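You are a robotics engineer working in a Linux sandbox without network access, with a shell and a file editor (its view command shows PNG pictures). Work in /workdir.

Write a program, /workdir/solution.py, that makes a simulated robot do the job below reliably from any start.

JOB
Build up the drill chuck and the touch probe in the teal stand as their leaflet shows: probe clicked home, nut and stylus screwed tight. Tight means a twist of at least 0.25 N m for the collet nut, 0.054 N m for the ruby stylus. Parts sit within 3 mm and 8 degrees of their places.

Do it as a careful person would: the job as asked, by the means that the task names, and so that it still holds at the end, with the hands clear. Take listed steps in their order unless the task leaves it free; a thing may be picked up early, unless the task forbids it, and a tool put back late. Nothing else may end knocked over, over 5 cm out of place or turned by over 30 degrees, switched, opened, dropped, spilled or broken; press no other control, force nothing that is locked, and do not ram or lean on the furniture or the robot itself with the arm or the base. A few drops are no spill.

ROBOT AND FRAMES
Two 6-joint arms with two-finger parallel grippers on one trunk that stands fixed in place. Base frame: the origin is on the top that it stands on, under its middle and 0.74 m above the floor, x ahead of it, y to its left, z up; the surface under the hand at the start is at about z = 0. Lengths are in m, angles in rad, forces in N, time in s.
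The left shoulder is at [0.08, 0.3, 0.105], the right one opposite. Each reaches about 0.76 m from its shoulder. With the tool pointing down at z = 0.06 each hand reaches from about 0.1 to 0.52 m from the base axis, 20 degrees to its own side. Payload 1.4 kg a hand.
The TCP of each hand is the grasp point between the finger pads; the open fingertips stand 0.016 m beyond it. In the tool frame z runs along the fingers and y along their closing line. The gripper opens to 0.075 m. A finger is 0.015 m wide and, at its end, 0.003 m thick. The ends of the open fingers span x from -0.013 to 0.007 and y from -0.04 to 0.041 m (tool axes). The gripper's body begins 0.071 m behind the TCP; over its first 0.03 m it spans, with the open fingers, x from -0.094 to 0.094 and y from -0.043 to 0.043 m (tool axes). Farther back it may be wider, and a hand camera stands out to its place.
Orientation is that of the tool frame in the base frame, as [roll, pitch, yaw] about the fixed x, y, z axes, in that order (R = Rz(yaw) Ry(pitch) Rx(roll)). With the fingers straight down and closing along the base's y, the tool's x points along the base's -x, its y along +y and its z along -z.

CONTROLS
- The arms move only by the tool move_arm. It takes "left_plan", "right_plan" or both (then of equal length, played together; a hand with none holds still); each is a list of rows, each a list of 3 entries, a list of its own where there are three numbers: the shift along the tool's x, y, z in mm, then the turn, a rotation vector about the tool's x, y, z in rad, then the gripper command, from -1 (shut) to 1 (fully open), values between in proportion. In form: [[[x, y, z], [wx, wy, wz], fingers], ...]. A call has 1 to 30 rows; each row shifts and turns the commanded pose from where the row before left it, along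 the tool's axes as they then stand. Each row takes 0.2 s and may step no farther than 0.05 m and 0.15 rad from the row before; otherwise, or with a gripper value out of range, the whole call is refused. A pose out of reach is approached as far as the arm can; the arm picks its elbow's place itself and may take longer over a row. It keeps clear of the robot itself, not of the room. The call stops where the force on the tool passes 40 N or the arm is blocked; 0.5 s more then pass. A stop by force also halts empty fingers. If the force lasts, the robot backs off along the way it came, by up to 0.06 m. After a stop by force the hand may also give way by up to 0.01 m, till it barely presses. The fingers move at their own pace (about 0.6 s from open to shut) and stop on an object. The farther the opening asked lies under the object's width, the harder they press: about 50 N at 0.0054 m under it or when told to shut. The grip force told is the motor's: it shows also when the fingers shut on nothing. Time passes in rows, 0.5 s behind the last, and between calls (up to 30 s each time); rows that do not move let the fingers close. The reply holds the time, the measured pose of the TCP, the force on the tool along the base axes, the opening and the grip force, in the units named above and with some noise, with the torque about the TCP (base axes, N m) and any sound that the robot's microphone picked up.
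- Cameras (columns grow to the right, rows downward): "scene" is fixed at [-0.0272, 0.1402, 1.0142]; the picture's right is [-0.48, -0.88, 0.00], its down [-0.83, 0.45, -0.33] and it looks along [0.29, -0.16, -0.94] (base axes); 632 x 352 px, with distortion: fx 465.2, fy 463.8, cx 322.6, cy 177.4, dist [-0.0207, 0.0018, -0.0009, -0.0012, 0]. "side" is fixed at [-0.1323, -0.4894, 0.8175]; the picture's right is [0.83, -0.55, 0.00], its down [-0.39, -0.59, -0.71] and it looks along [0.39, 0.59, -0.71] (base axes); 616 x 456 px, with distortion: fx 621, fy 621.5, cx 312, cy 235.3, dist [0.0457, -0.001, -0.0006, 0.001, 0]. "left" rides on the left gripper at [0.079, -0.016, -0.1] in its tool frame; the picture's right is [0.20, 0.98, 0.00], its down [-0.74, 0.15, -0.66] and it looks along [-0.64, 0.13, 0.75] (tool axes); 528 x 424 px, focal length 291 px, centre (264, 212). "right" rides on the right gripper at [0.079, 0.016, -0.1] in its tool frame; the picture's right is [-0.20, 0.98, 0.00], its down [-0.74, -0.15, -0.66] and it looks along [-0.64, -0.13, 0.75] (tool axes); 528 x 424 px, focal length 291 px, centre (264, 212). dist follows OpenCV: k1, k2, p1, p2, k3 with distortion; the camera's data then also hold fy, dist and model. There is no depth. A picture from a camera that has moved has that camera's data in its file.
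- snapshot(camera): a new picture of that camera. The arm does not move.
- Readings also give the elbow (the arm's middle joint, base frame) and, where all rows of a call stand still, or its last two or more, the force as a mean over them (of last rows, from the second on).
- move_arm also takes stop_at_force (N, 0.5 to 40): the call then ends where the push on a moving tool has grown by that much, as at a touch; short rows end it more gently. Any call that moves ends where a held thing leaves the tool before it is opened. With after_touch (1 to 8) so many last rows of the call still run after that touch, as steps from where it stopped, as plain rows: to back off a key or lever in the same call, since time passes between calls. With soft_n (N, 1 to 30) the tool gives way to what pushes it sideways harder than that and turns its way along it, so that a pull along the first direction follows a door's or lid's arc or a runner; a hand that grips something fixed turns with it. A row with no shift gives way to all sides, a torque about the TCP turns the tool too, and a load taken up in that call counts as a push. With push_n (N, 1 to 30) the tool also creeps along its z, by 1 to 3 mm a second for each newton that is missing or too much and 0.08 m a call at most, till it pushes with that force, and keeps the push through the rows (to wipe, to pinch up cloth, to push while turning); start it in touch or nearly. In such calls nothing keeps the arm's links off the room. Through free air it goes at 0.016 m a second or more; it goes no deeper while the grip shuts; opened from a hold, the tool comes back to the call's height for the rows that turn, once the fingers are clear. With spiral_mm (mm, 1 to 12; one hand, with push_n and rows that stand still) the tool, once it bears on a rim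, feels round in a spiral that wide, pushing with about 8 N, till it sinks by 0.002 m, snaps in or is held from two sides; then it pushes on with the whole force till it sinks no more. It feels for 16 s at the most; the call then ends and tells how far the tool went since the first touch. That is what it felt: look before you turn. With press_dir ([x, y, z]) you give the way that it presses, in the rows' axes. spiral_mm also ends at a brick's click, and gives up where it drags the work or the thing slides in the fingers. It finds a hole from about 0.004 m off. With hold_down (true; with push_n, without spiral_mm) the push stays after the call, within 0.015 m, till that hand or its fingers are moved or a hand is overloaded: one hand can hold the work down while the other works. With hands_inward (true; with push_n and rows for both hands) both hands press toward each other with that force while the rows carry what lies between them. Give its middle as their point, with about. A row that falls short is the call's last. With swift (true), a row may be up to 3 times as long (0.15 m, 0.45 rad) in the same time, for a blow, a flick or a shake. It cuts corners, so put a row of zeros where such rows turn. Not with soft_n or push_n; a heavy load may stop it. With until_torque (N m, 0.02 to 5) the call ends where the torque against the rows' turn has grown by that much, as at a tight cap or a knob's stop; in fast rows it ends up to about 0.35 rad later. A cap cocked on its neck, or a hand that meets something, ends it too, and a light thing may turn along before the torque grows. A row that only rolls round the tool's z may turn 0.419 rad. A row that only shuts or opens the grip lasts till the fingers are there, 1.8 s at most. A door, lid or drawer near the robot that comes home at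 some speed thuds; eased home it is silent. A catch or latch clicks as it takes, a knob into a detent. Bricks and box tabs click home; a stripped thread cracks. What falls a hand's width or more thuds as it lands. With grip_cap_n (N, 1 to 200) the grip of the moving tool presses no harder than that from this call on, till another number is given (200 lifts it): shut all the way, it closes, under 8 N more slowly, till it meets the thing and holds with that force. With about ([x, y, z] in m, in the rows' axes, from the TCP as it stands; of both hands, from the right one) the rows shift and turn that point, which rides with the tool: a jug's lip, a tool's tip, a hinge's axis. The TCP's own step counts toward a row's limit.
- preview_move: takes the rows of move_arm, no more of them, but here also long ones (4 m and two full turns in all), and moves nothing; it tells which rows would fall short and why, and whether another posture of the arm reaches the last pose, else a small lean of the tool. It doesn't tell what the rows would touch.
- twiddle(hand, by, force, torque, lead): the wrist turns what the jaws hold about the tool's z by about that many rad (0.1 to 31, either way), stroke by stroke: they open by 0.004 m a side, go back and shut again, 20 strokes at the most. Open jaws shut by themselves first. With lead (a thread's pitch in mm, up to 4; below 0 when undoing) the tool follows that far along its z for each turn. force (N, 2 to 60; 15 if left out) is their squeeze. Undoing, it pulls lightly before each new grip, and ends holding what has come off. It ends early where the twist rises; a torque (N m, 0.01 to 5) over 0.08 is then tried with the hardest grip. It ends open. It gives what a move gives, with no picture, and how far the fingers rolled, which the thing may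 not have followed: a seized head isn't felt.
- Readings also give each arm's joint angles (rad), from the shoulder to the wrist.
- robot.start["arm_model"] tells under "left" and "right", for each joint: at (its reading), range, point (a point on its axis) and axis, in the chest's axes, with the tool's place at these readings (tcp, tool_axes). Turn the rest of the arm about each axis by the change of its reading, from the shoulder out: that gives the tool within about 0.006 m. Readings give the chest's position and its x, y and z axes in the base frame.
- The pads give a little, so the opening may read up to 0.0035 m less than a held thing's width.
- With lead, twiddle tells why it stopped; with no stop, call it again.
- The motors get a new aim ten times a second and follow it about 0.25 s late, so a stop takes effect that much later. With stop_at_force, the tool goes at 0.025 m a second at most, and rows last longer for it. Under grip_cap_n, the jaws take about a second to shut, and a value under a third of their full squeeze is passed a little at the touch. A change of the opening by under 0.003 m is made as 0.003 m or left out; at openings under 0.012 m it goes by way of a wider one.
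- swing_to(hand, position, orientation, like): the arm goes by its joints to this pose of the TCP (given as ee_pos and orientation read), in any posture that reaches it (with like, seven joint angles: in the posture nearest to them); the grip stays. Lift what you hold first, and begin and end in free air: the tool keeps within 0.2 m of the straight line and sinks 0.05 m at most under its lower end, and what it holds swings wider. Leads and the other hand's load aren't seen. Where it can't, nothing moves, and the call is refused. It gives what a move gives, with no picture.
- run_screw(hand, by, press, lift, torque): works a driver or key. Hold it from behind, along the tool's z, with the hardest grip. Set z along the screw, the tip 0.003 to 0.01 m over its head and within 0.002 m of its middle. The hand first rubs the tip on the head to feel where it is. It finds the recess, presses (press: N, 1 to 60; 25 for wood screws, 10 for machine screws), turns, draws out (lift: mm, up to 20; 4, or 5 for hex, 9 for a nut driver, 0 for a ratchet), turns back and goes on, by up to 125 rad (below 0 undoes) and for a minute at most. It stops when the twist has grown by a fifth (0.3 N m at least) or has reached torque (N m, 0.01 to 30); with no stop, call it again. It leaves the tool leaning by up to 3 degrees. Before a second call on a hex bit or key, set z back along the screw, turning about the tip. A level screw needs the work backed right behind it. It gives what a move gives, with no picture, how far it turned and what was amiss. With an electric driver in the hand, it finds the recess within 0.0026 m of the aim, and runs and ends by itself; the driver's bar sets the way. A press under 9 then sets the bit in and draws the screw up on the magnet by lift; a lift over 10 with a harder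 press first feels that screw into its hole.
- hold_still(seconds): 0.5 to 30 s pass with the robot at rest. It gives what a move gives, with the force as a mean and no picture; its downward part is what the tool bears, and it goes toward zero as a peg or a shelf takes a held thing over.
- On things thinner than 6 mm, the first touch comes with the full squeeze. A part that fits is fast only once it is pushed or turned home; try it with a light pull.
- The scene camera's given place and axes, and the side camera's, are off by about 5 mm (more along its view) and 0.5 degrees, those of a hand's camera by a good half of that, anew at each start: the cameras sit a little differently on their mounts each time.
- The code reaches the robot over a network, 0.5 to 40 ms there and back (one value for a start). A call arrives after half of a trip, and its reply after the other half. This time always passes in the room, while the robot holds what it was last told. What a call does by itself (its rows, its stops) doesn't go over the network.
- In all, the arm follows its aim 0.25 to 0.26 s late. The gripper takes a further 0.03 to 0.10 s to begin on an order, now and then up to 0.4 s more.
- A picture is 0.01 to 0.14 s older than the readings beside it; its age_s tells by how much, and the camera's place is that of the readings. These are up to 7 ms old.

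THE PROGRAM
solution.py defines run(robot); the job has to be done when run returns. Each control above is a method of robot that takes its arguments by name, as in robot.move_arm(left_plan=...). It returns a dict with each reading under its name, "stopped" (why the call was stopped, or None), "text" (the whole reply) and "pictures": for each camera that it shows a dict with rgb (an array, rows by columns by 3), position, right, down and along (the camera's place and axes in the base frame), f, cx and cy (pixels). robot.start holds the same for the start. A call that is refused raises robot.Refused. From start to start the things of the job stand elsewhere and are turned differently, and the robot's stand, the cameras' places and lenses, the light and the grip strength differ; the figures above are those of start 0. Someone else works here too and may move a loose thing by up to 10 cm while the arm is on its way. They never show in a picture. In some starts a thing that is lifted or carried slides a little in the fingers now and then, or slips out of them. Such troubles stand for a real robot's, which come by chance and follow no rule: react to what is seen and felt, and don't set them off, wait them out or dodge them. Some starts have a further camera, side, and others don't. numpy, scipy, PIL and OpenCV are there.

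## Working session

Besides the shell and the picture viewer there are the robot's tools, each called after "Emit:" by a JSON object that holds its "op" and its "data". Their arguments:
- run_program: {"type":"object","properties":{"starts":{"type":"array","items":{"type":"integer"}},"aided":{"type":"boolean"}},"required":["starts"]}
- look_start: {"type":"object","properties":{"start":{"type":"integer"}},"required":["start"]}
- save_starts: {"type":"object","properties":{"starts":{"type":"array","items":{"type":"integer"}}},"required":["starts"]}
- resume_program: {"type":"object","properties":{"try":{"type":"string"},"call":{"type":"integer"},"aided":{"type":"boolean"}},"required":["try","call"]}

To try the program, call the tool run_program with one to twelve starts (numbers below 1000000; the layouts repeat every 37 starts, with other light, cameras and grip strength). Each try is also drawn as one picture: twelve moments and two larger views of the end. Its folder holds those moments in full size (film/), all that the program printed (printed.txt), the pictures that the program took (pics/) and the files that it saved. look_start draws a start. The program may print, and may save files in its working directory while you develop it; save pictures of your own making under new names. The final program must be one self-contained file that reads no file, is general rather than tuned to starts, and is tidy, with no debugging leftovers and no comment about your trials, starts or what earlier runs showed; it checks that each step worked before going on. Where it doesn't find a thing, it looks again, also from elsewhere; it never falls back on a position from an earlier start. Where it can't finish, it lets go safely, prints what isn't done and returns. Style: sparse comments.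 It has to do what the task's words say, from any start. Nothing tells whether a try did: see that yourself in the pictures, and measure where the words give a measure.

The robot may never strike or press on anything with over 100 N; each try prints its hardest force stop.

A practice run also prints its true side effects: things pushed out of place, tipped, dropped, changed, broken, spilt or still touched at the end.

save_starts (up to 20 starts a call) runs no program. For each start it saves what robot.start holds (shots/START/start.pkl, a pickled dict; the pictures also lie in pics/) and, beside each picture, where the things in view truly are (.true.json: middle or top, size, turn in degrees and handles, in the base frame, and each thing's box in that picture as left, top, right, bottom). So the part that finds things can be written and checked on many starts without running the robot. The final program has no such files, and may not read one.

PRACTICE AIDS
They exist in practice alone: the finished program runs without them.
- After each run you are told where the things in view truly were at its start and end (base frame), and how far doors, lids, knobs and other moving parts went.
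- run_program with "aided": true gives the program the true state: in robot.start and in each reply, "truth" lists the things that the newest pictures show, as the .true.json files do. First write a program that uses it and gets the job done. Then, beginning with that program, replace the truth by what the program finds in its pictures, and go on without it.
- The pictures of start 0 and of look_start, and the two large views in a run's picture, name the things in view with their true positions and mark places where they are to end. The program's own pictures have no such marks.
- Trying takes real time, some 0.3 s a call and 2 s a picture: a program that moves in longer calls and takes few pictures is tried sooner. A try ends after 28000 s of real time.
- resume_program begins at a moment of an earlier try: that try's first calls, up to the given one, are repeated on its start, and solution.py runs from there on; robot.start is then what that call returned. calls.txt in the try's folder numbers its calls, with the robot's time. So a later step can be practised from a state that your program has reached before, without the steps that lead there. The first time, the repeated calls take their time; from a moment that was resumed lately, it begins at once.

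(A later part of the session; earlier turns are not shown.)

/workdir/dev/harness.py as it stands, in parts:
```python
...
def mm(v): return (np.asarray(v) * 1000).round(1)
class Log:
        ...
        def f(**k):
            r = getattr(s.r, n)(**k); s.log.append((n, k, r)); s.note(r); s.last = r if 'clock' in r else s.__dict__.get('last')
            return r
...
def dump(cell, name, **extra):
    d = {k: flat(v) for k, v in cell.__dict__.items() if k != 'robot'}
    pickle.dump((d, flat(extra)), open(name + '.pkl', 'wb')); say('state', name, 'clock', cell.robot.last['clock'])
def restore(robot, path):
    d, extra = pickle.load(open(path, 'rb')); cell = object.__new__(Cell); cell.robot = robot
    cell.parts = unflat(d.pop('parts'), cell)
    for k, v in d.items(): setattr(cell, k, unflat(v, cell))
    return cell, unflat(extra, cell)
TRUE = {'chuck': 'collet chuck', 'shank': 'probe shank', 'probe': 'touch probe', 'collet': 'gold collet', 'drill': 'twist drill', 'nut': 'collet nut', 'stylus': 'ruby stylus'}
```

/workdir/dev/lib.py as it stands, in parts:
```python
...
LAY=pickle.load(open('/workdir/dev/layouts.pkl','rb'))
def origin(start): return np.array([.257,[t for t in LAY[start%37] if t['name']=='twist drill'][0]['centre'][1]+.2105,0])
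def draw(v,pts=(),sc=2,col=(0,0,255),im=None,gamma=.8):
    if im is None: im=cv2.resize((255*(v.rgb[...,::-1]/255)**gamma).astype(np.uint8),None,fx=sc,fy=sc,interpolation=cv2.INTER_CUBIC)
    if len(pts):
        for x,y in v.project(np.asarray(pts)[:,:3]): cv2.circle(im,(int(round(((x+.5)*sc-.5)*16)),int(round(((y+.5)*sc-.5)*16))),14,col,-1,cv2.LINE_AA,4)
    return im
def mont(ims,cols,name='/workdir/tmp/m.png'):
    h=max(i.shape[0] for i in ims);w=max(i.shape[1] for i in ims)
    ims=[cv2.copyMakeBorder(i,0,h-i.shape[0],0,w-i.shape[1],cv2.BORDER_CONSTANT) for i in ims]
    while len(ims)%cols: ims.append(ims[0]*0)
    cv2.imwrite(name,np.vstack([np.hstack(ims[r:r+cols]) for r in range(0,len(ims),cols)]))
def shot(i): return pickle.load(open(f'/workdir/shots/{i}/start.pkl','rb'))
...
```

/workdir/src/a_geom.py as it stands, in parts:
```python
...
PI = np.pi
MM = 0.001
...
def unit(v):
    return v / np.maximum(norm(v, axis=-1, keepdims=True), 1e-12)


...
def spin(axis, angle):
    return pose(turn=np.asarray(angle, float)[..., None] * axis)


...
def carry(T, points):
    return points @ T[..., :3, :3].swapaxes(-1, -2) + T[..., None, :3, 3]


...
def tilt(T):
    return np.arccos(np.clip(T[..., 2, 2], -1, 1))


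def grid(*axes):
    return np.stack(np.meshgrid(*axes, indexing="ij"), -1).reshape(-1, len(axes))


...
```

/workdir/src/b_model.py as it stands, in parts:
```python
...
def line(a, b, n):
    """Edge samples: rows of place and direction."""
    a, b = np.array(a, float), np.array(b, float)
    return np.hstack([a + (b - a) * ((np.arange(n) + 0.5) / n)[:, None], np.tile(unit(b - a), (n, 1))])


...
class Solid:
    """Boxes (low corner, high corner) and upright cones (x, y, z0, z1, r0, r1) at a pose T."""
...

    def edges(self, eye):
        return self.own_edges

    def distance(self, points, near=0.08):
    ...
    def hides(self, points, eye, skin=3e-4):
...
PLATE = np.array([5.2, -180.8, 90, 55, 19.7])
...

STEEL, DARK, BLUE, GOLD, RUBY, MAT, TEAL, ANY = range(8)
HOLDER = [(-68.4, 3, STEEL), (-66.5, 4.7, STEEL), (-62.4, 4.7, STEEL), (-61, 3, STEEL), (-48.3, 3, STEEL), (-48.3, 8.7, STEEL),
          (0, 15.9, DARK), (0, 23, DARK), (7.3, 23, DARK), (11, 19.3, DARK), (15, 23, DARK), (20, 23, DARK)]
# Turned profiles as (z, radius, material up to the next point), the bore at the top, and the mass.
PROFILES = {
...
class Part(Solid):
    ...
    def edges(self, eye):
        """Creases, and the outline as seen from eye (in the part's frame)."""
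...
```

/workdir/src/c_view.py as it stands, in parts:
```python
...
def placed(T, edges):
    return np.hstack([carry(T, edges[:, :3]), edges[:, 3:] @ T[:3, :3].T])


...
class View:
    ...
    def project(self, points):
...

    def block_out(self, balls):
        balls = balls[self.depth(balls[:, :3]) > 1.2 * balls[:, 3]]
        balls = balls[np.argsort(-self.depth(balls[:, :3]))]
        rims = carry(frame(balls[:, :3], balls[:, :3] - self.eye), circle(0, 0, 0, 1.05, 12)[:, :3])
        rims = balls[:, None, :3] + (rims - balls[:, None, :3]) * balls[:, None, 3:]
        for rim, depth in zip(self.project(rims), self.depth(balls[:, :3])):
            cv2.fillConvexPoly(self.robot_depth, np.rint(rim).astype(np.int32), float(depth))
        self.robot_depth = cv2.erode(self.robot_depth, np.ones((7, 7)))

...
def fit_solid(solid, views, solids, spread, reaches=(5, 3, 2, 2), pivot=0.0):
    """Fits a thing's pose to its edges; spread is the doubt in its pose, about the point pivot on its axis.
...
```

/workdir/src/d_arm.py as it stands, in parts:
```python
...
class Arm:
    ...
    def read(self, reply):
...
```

```bash
cd /workdir && python - <<'E'
s=open('src/b_model.py').read()
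a=s.index("# Turned profiles")
s=s[:a]+'''# Turned profiles as (z, radius, material up to the next point), the bore at the top, the mass, and the tilts it can rest at.
PROFILES = {
    "shank": (HOLDER + [(20, 20, BLUE), (36, 20, BLUE)], 10, 0.35, (76, 93, 180)),
    "probe": ([(-12, 10, STEEL), (0, 10, STEEL), (0, 20, STEEL), (8.5, 20, DARK), (18, 20, BLUE), (34.5, 20, BLUE),
               (45, 10.8, BLUE)], 3, 0.15, (90, 0, 180)),
    "chuck": (HOLDER + [(20, 15.5, STEEL), (37, 15.5, STEEL), (50, 15.8, STEEL)], 12.3, 0.35, (76, 90, 180)),
    "nut": ([(0, 20.5, DARK), (16.3, 20.5, DARK), (23, 17, DARK)], 8.2, 0.1, (0, 90, 180)),
    "collet": ([(0, 9, GOLD), (25, 12.2, GOLD), (32, 12.2, GOLD)], 6.5, 0.05, (0, 84, 180)),
    "drill": ([(0, 6, STEEL), (44, 6, DARK), (92, 6, DARK), (96, 0.5, DARK)], 0, 0.05, (0, 90)),
    "stylus": ([(-6, 2, STEEL), (0, 2, STEEL), (0, 7, STEEL), (12, 7, STEEL), (12, 2, STEEL), (51.5, 2, RUBY),
                (53, 3.5, RUBY), (55, 4, RUBY), (57, 3.5, RUBY), (59, 1, RUBY)], 0, 0.01, (0, 92)),
}
SUNK_IN_PLATE = {"drill": 0.0157, "stylus": 0.006}


class Part(Solid):
    def __init__(self, name):
        rows, bore, self.mass, rests = PROFILES[name]
        super().__init__(cones=[(0, 0, a[0], b[0], a[1], b[1]) for a, b in zip(rows, rows[1:]) if b[0] > a[0]])
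        self.name, self.bore, self.rests = name, bore * MM, np.radians(rests)
        self.z, self.r = np.array(rows)[:, :2].T * MM
        self.material = np.array(rows)[:, 2].astype(int)
        self.middle = (self.z[0] + self.z[-1]) / 2
        self.balls = np.vstack([[(0, 0, z, r) for z, r in zip(np.linspace(z0, z1, n), np.linspace(r0, r1, n))]
                                for _, _, z0, z1, r0, r1 in self.cones for n in [int((z1 - z0) / 0.008) + 2]])
        self.spots, self.spot_material, self.area = map(np.array, zip(*map(self.aspect, np.linspace(0, PI, 13))))
        self.T = None

    def radius(self, z):
        return np.interp(z, self.z + 1e-9 * np.arange(len(self.z)), self.r, left=-1, right=-1)

    def aspect(self, angle, count=48):
        """Spots spread evenly over what shows of the part from this angle off its axis, their materials, and the area."""
        size = np.hypot(self.z[-1] - self.middle, self.r.max())
        across = np.linspace(-1, 1, 61)
        rays = grid(size * across, self.r.max() * across[::2], size * across[::-1])
        rays = (carry(spin(Y, angle), rays) + self.middle * Z).reshape(-1, len(across), 3)
        inside = np.hypot(rays[..., 0], rays[..., 1]) < self.radius(rays[..., 2])
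        hit = inside.any(1)
        spots = rays[hit, inside[hit].argmax(1)]
        spots = spots[(np.arange(count) * 0.618034 % 1 * len(spots)).astype(int)]
        material = self.material[np.searchsorted(self.z, spots[:, 2]).clip(1) - 1]
        return spots, np.where(norm(spots[:, :2], axis=1) < self.bore * (spots[:, 2] > self.z[-1] - 0.004), DARK, material), hit.mean()

    def at_rest(self, x, y, heading, lean):
        """Poses with the middle over (x, y) and the lowest point on the bench or the plate."""
        T = spin(Z, heading) @ spin(Y, lean)
        lean = np.asarray(lean)[..., None]
        on_plate = (np.abs(x / MM - PLATE[0]) < PLATE[2]) & (np.abs(y / MM - PLATE[1]) < PLATE[3])
        T[..., 0, 3], T[..., 1, 3] = x - self.middle * T[..., 0, 2], y - self.middle * T[..., 1, 2]
        T[..., 2, 3] = (self.r * np.abs(np.sin(lean)) - self.z * np.cos(lean)).max(-1)
        T[..., 2, 3] += on_plate * (PLATE[4] * MM - SUNK_IN_PLATE.get(self.name, 0) * (lean[..., 0] == 0))
        return T

'''+s[s.index('''    def edges(self, eye):
        """Creases, and'''):]
s=s.replace("STEEL, DARK, BLUE, GOLD, RUBY, MAT, TEAL, ANY = range(8)","STEEL, DARK, BLUE, GOLD, RUBY = range(5)")
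open('src/b_model.py','w').write(s)
s=open('src/c_view.py').read()
s=s.replace('''    def block_out(self''','''    def rays(self, pixels):
        def through(p):
            return np.column_stack([(p - self.centre) / self.focal, np.ones(len(p))]) @ self.T[:3, :3].T
        return through(2 * pixels - self.project(self.eye + through(pixels)))

    def block_out(self''')
open('src/c_view.py','w').write(s)
E
cat > src/g_find.py <<'E'


# ---------------------------------------------------------------- finding the parts

BENCH = (-0.31, -0.37), (0.2, 0.4)


def ramp(value, low, high):
    return np.clip((value - low) / (high - low), 0, 1)


def colour_evidence(view, solids):
    """For each material, how much a pixel speaks for it rather than for the bench or a known thing; and where it can tell."""
    width, height = view.size
    rays = view.rays(grid(np.arange(1, height, 3), np.arange(1, width, 3))[:, ::-1].astype(float))
    masks = []
    for level in (0.001, 0.03):
        ground = view.eye + rays * ((view.eye[2] - level) / np.maximum(-rays[:, 2], 1e-3))[:, None]
        free = (rays[:, 2] < -0.1) & (ground[:, 0] > -0.335) & (ground[:, 0] < 0.38) & (np.abs(ground[:, 1]) < 0.55)
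        for solid in solids:
            free[free] = ~solid.hides(ground[free], view.eye)
        free = cv2.resize(free.reshape(len(range(1, height, 3)), -1).astype(np.uint8), (width, height), interpolation=cv2.INTER_NEAREST)
        masks.append((cv2.erode(free, np.ones((5, 5))) > 0) & (view.robot_depth > 8))
    bare, open_ = masks
    if bare.sum() < 500:
        return np.zeros((6, height, width), np.float32)
    tone = np.log(view.image + 6)
    red, green, blue = np.moveaxis(tone - np.median(tone[bare], 0), -1, 0)
    light, cold, greenish = (red + green + blue) / 3, blue - red, green - (red + blue) / 2
    is_blue = ramp(cold, 0.95, 1.25) * ramp(greenish, 0.22, 0.12)
    is_gold = ramp(cold, -0.15, -0.35) * ramp(greenish, 0.06, 0.16)
    is_ruby = ramp(greenish, -0.1, -0.22)
    is_grey = ramp(cold, 0.15, 0.35) * ramp(cold, 1.2, 0.95) * (1 - is_ruby)
    is_dark = ramp(light, -0.3, -0.6) * np.maximum(is_grey, ramp(light, -0.8, -1.1))
    is_brown = 1 - np.maximum.reduce([ramp(cold, 0.15, 0.35), is_gold, is_ruby, is_dark])
    match = np.array([is_grey * (1 - 0.6 * is_dark), np.maximum(is_dark, 0.3 * is_grey), is_blue, is_gold, is_ruby])
    usual = np.where(bare, is_brown, is_grey * (1 - is_dark))
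    return (np.concatenate([match * (1 - usual) - (1 - match) * (0.5 + 0.5 * usual), 1 + 0 * match[:1]]) * open_).astype(np.float32)


def weigh(view, evidence, material, points):
    """The evidence for the materials at these points and how far it counts, each by the view's sharpness there."""
    pixels, depth = view.project(points), view.depth(points)
    x, y = np.moveaxis(np.rint(np.clip(pixels, 0, view.size - 1)).astype(int), -1, 0)
    weight = (np.abs(pixels - view.size / 2) < view.size / 2).all(-1) * (depth > 0.04) * np.minimum(view.focal[0] / 1000 / depth, 1)
    return weight * evidence[material, y, x], weight * evidence[-1, y, x]


def colour_score(part, poses, views, evidence, every=1):
    total, count = 0, 0.3
    for view, maps in zip(views, evidence):
        eye = ((view.eye - poses[:, :3, 3])[:, None] @ poses[:, :3, :3])[:, 0] - part.middle * Z
        i = np.rint(np.arccos(unit(eye)[:, 2]) * 12 / PI).astype(int)
        points = carry(poses @ spin(Z, np.arctan2(eye[:, 1], eye[:, 0])), part.spots[i, ::every])
        votes, weights = weigh(view, maps, part.spot_material[i, ::every], points)
        share = part.area[i] / part.area.max()
        total, count = total + share * votes.mean(1), count + share * weights.mean(1)
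    return total / count


def search(cell, part, views, around=None, reach=0.0):
    """The resting poses that the pictures' colours speak for most, best first."""
    solids = cell.solids(part) + cell.furniture
    evidence = [colour_evidence(view, solids) for view in views]
    pitch = min(0.007, part.r.max() / 2)
    places = grid(*(np.arange(a, b, pitch) for a, b in zip(*BENCH)))
    if around is not None:
        places = places[norm(places - around[:2], axis=1) < reach]
    guesses = []
    for lean in part.rests:
        middles = carry(part.at_rest(*places.T, 0 * places[:, 0], lean), np.array([part.middle * Z]))[:, 0]
        middles = middles[np.minimum.reduce([s.distance(middles) for s in solids]) > 0.5 * part.radius(part.middle)]
        votes, weights = sum(np.array(weigh(view, np.array([maps[part.material].max(0), maps[-1]]), 0, middles))
                             for view, maps in zip(views, evidence))
        middles = middles[np.argsort(-votes / (weights + 0.3))[:450 if np.sin(lean) > 0.1 else 2500]]
        headings = np.arange(0, 2 * PI, PI / 10) if np.sin(lean) > 0.1 else [0]
        guesses.append(np.vstack([np.column_stack([middles[:, :2], np.tile([h, lean], (len(middles), 1))]) for h in headings]))
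    guesses = np.vstack(guesses)
    guesses = guesses[np.argsort(-colour_score(part, part.at_rest(*guesses.T), views, evidence, 4))[:1500]]
    guesses = guesses[np.argsort(-colour_score(part, part.at_rest(*guesses.T), views, evidence))]
    found = []
    while len(guesses) and len(found) < 4:
        best, T = guesses[0], part.at_rest(*guesses.T)
        guesses = guesses[(norm(guesses[:, :2] - best[:2], axis=1) > 0.015) | (T[:, :3, 2] @ T[0, :3, 2] < 0.8)]
        for size in (1, 0.5, 0.25):
            tries = best + size * cell.random.normal(size=(100, 4)) * [pitch / 2, pitch / 2, 0.12, 0.07 * (np.sin(best[3]) > 0.1)]
            tries[0] = best
            scores = colour_score(part, part.at_rest(*tries.T), views, evidence)
            best = tries[scores.argmax()]
        found.append((scores.max(), part.at_rest(*best)))
    return sorted(found, key=lambda f: -f[0])


def rest_doubt(T):
    lying = np.sin(tilt(T)) > 0.1
    return np.diag([0.003, 0.003, 0.001] + [0.05 if lying else 0.01] * 3) ** 2


def locate(cell, part, views, around=None, reach=0.0):
    """Looks for a loose part in the pictures; its pose is None afterwards if it isn't there."""
    solids, results = cell.solids(part) + cell.furniture, []
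    for colour, part.T in search(cell, part, views, around, reach):
        share, count, doubt = fit_solid(part, views, solids, rest_doubt(part.T), pivot=part.middle)
        results.append((colour + share, colour, share, count, part.T))
    return sorted(results, key=lambda r: -r[0])
E
cd dev && cat > det.py <<'E'
from lib import *
class Fake: start=shot(0)
runs=sorted(glob.glob('../runs/009_*')+glob.glob('../runs/010_*'))
if len(sys.argv)>1: runs=[r for r in runs if r.split('start')[1] in sys.argv[1:]]
for run in runs:
    st=int(run.split('start')[1]);cell,ex=restore(Fake(),run+'/survey2.pkl');cell.parts={n:Part(n) for n in PROFILES}
    V=[v for v in ex['views'] if v.placed]+ex['wide'];print(run)
    for n,p in cell.parts.items():
        t=time.time();R=locate(cell,p,V);p.T=R[0][-1];tr=[t for t in LAY[st] if t['name']==TRUE[n]][0]
        print(f'  {n:7s}',round(time.time()-t,1),mm(carry(p.T,np.array([p.middle*Z]))[0]-tr['centre']+origin(st)),round(np.degrees(tilt(p.T))),tr['tilt'],[(round(float(r[1]),2),round(float(r[2]),2),r[3]) for r in R[:3]])
    cell.robot.last={'clock':0};dump(cell,run+'/survey3',**ex)
E
python det.py 0 14 4
```

```text
../runs/009_start0
  shank   2.6 [3.7 0.4 2.7] 79 75 [(0.55, 0.7, 1983), (0.51, 0.7, 1977), (0.6, 0.45, 604)]
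  probe   2.5 [ 0.5  0.  -0.5] 90 90 [(0.42, 0.77, 1226), (0.33, 0.45, 1071), (0.25, 0.44, 1230)]
  chuck   2.7 [ 0.6  1.  -0.7] 90 90 [(0.64, 0.77, 1600), (0.65, 0.4, 557), (0.62, 0.42, 614)]
  nut     2.2 [ 0.7 -0.5 -0.6] 0 0 [(0.62, 0.84, 701), (0.57, 0.86, 405), (0.59, 0.1, 192)]
  collet  2.3 [-0.6  0.9  0. ] 0 0 [(0.41, 0.85, 866), (0.31, 0.45, 809), (0.12, 0.31, 832)]
  drill   2.5 [-251.6  583.7  -45.5] 89 0 [(0.29, 0.42, 116), (0.33, 0.33, 147), (0.25, 0.3, 916)]
  stylus  2.7 [175.3 273.8 -40.4] 89 0 [(0.37, 0.72, 542), (0.38, 0.61, 611), (0.4, 0.58, 593)]
state ../runs/009_start0/survey3 clock 0
../runs/009_start14
  shank   2.3 [0.6 0.7 0.3] 180 180 [(0.38, 0.84, 2354), (0.19, 0.37, 1006), (0.22, 0.35, 1264)]
  probe   2.0 [ 1.1  0.2 -0.1] 91 90 [(0.37, 0.85, 1780), (0.24, 0.18, 255), (0.2, 0.11, 227)]
  chuck   2.6 [ 0.2  1.6 -0.4] 91 90 [(0.49, 0.69, 1474), (0.49, 0.59, 1455), (0.4, 0.35, 1474)]
  nut     2.0 [ 0.1  0.4 -0.2] 0 0 [(0.75, 0.92, 728), (0.71, 0.88, 471), (0.72, 0.06, 64)]
  collet  2.1 [ 0.2 -0.3  0.2] 0 0 [(0.51, 0.87, 974), (0.37, 0.58, 784), (0.31, 0.48, 904)]
  drill   2.4 [229.6 248.9 -45.8] 85 0 [(0.41, 0.65, 584), (0.41, 0.58, 207), (0.4, 0.57, 256)]
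  stylus  2.5 [174.5  99.  -39.3] 94 0 [(0.43, 0.67, 712), (0.48, 0.59, 785), (0.46, 0.61, 737)]
state ../runs/009_start14/survey3 clock 0
../runs/010_start4
  shank   2.7 [-0.   1.1 -0.4] 77 76 [(0.52, 0.76, 1742), (0.45, 0.65, 1721), (0.41, 0.54, 1726)]
  probe   2.2 [-0.5  0.3 -0.7] 89 90 [(0.47, 0.81, 1111), (0.34, 0.49, 1043), (0.2, 0.35, 1158)]
  chuck   3.1 [ 0.6  1.  -1. ] 89 90 [(0.62, 0.76, 2556), (0.51, 0.39, 2543), (0.42, 0.45, 2361)]
  nut     2.1 [-176.8 -163.4  -11.8] 92 0 [(0.61, 0.11, 175), (0.46, 0.22, 51), (0.46, 0.19, 47)]
  collet  2.7 [-0.3  0.7 -0. ] 0 0 [(0.51, 0.84, 1076), (0.35, 0.49, 894), (0.21, 0.39, 982)]
  drill   2.3 [ 34.2  53.2 -26.6] 89 0 [(0.29, 0.19, 864), (0.34, 0.12, 56), (0.24, 0.12, 112)]
  stylus  2.7 [189.7  64.7 -41.1] 90 0 [(0.39, 0.69, 583), (0.41, 0.62, 633), (0.42, 0.56, 616)]
state ../runs/010_start4/survey3 clock 0
```

```bash
cd /workdir/dev && cat > t5.py <<'E'
from lib import *
class Fake: start=shot(0)
cell,ex=restore(Fake(),'../runs/010_start4/survey3.pkl')
ims=[]
for v in [ex['views'][i] for i in (1,5,10)]+ex['wide'][:1]:
    e=colour_evidence(v,[cell.stands]+cell.furniture)
    ims.append(draw(v,sc=1))
    f=lambda a:(127+127*a).clip(0,255).astype(np.uint8)
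    ims.append(np.dstack([f(e[BLUE]),f(e[STEEL]),f(e[GOLD])]));ims.append(np.dstack([f(e[DARK]),f(e[DARK]),f(e[RUBY])]))
mont(ims,3)
E
python t5.py
```

```text
(no output)
```

View /workdir/tmp/m.png

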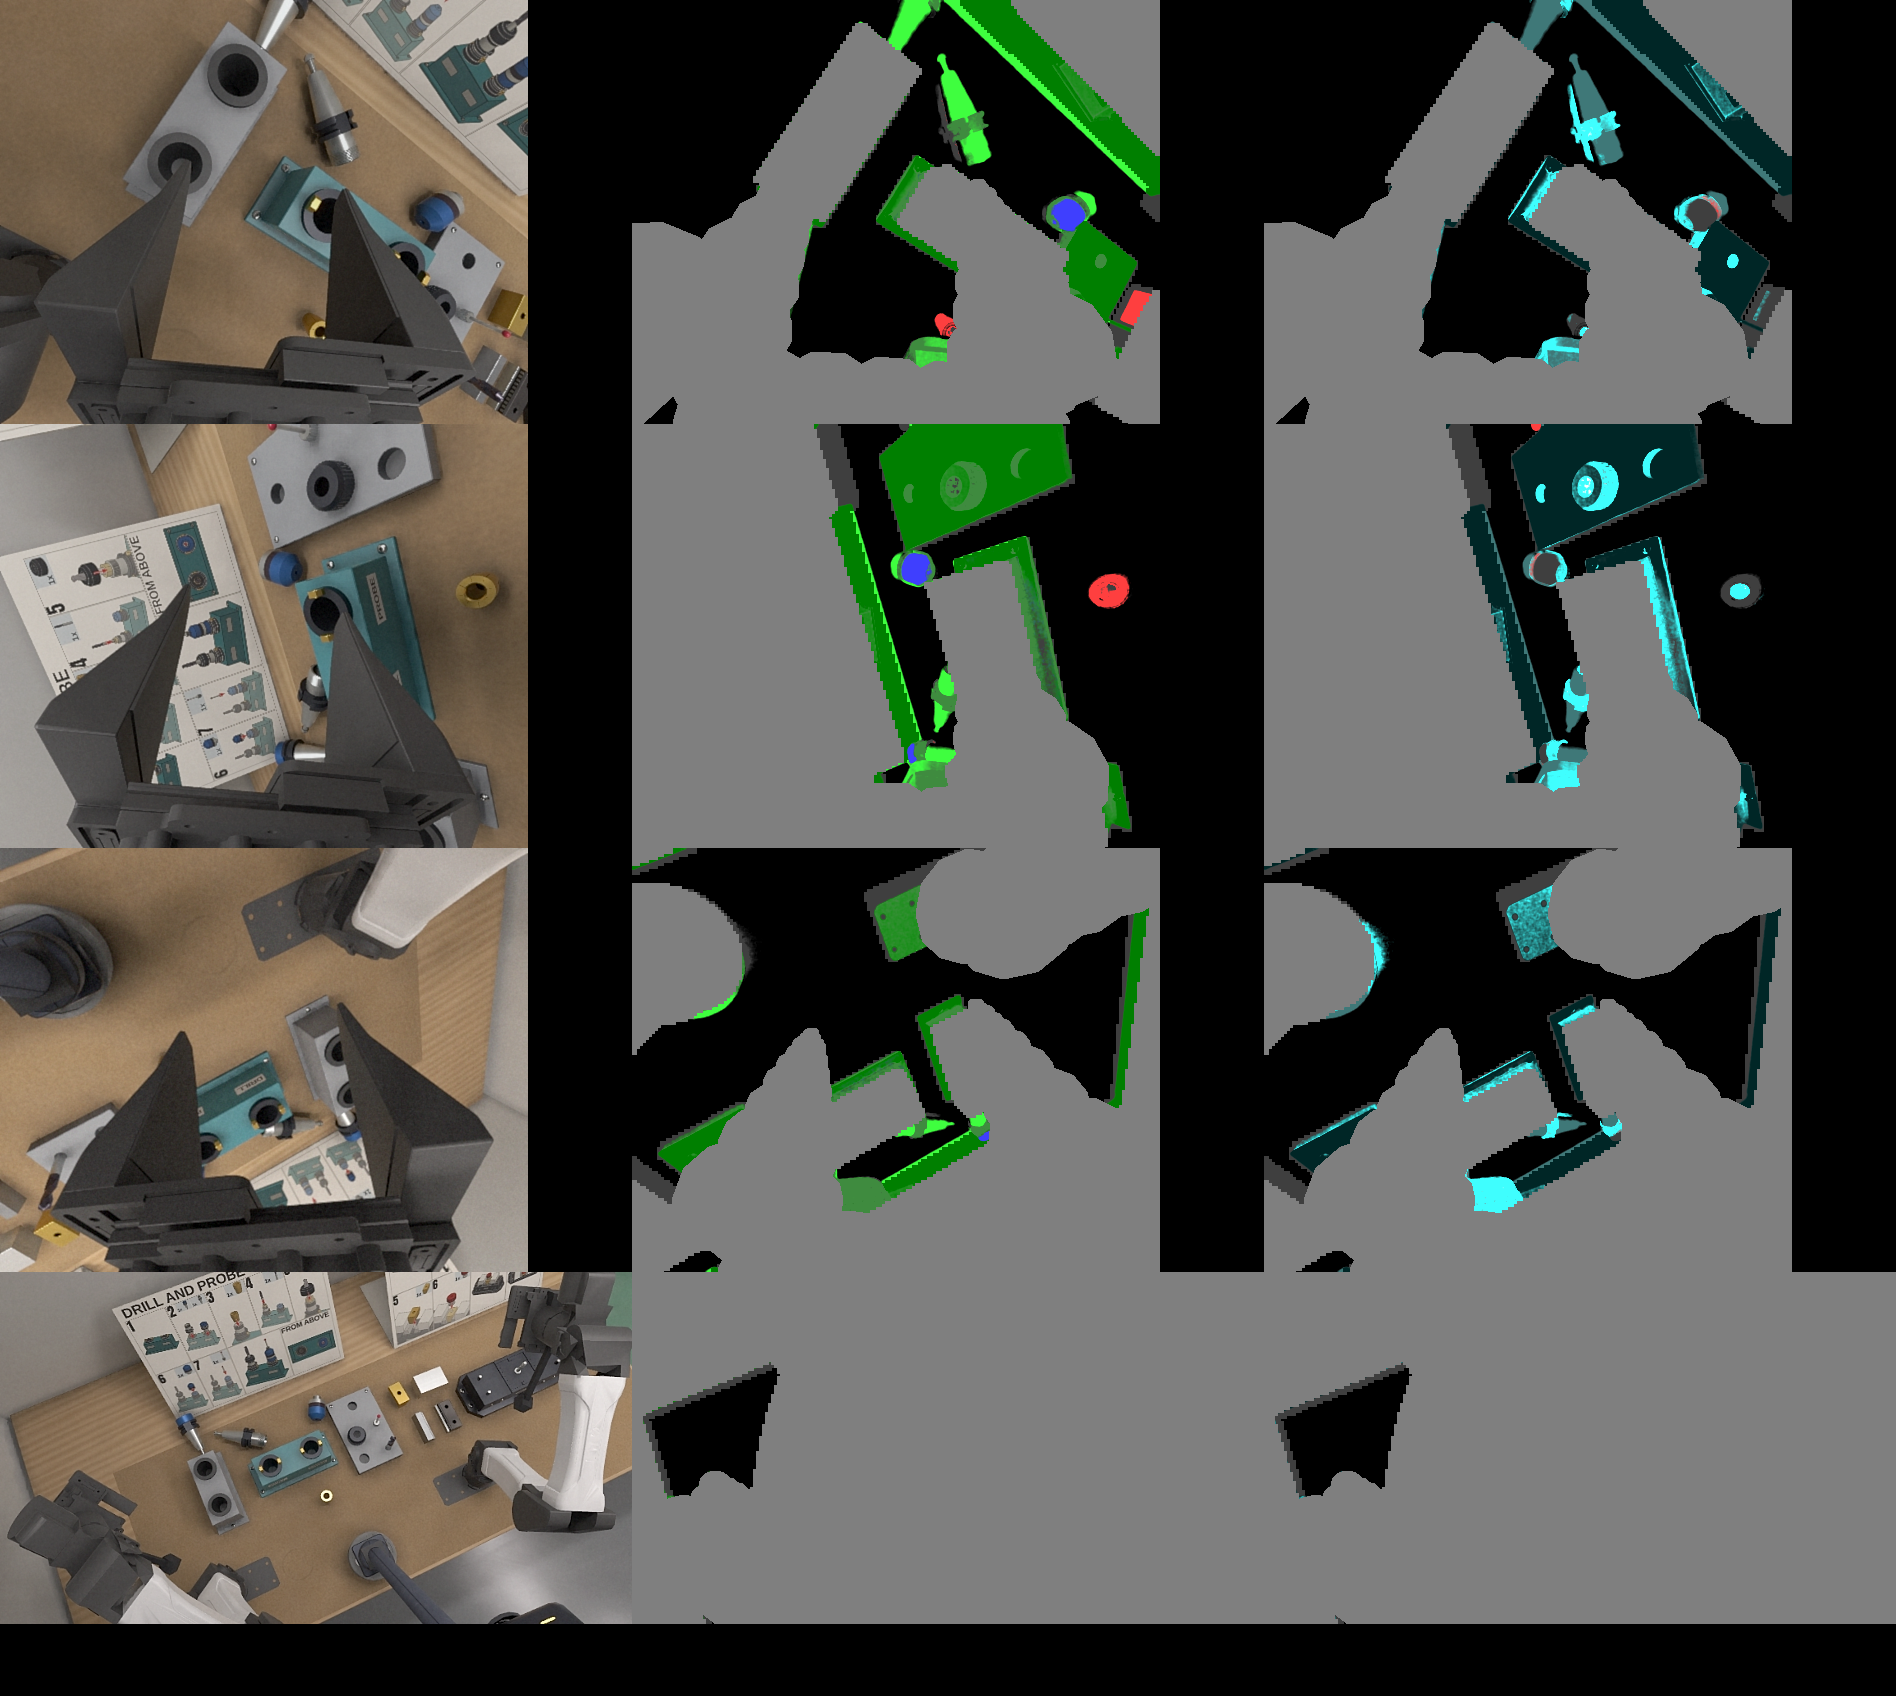

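```bash
cd /workdir/dev && cat > t5.py <<'E'
from lib import *
from scipy.optimize import least_squares
class Fake: start=shot(0)
ims=[]
for run in ('010_start4','009_start0','010_start22','010_start29'):
    cell,ex=restore(Fake(),'../runs/'+run+'/survey2.pkl');st=int(run.split('start')[1])
    s=cell.furniture[2];V=[v for v in ex['views'] if v.placed]+ex['wide'];T0=s.T.copy()
    for side in range(4): pass
    E=[line((0,-210,0),(0,210,0),40),line((0,210,0),(0,210,297),30),line((0,-210,0),(0,-210,297),30),line((0,-210,297),(0,210,297),40)]
    for e in E:
        x=Solid([(50,0,0),(51,1,1)],edges=e,T=T0.copy())
        r=fit_solid(x,V,[cell.stands],np.diag([.02,.02,.02,.01,.01,.01])**2,(25,20,15,10,6,4,3,2))
        print(run,round(r[0],2),r[1],mm(carry(inv(T0),carry(x.T,x.own_edges[:,:3]))[[0,-1]]).ravel(),mm(carry(x.T,x.own_edges[[0,-1],:3])).ravel())
    print([ (mm(np.array(t['centre'])-origin(st)),t['size'],t['yaw'],t['tilt']) for t in LAY[st] if t['name']=='leaflet'][:2])
    if run=='010_start4': ims=[draw(v,placed(T0,s.own_edges),sc=1) for v in (V[1],V[5],V[-1])]
mont(ims,3)
E
python t5.py
```

```text
010_start4 0.95 377 [ -15.3 -204.8   -2.8  -16.9  204.7   -2.9] [ 190.4 -210.4    4.8  201.   199.     5.3]
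010_start4 0.95 185 [-16.  208.    5.5  -6.8 208.  292.5] [205.9 202.2  12.4 348.4 198.  261.6]
010_start4 0.99 123 [ -15.1 -214.6    6.1   -6.3 -213.7  293. ] [ 194.5 -220.3   12.5  336.8 -223.6  261.9]
010_start4 1.0 74 [  -5.1 -204.9  298.4   -4.9  204.6  298.7] [ 340.6 -214.9  266.1  352.9  194.4  266.1]
[(array([ 257. , -550.5,  133. ]), [0.42, 0.193, 0.265], -90.0, 0), (array([291. , -12.5, 133. ]), [0.42, 0.193, 0.265], -92.0, 0)]
009_start0 0.0 0 [   3.4 -204.7   -8.4   14.5  204.7   -2.4] [ 186.8 -199.8   -6.8  200.1  209.5   -6.4]
009_start0 1.0 203 [-10.5 208.8   5.4  -7.4 208.3 292.5] [182.1 213.6  12.7 325.1 212.5 261.7]
009_start0 0.99 71 [ -10.4 -214.     5.5   -8.4 -213.4  292.6] [ 181.5 -209.2   12.   323.5 -209.2  261.6]
009_start0 1.0 80 [  -8.5 -203.5  299.    -1.7  205.9  297.5] [ 326.6 -199.4  267.2  332.5  210.   263.3]
[(array([ 257. , -550.5,  133. ]), [0.42, 0.193, 0.265], -90.0, 0), (array([273. ,   1.5, 133. ]), [0.42, 0.193, 0.265], -90.0, 0)]
010_start22 1.0 377 [ -16.  -204.7   -5.5  -15.   204.8   -5.2] [ 146.8 -163.3    5.1  164.   245.8    5.5]
010_start22 0.98 160 [-13.5 212.8   7.3   0.2 210.6 294.1] [171.2 253.6  16.  311.8 245.5 266.1]
010_start22 0.94 139 [ -13.4 -211.2    6.5    0.  -210.   293.3] [ 154.3 -170.2   14.7  294.7 -174.8  265. ]
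010_start22 0.96 73 [  10.  -204.8  293.3   10.1  204.7  293.4] [ 303.9 -169.9  260.6  320.1  239.3  261.1]
[(array([251. ,  37.5, 133. ]), [0.42, 0.193, 0.265], -92.0, 0), (array([ 257. , -550.5,  133. ]), [0.42, 0.193, 0.265], -90.0, 0)]
010_start29 0.98 348 [ -15.  -204.3   -4.4   -0.7  204.9    3.6] [ 181.7 -118.6    5.1  122.9  286.7    5.1]
010_start29 0.99 94 [  1.  221.9  10.    9.7 215.4 296.9] [124.1 304.3   9.9 265.  324.1 259.3]
010_start29 0.9 115 [ -14.  -201.1    4.2   -9.7 -202.8  291.2] [ 185.9 -114.5   12.2  322.2  -90.6  263.8]
010_start29 0.77 87 [   7.4 -205.8  296.2    8.4  203.7  297.5] [339.8 -90.3 260.2 266.2 312.5 260.5]
[(array([ 257. , -550.5,  133. ]), [0.42, 0.193, 0.265], -90.0, 0), (array([245. , 107.5, 133. ]), [0.42, 0.193, 0.265], -82.0, 0)]
```

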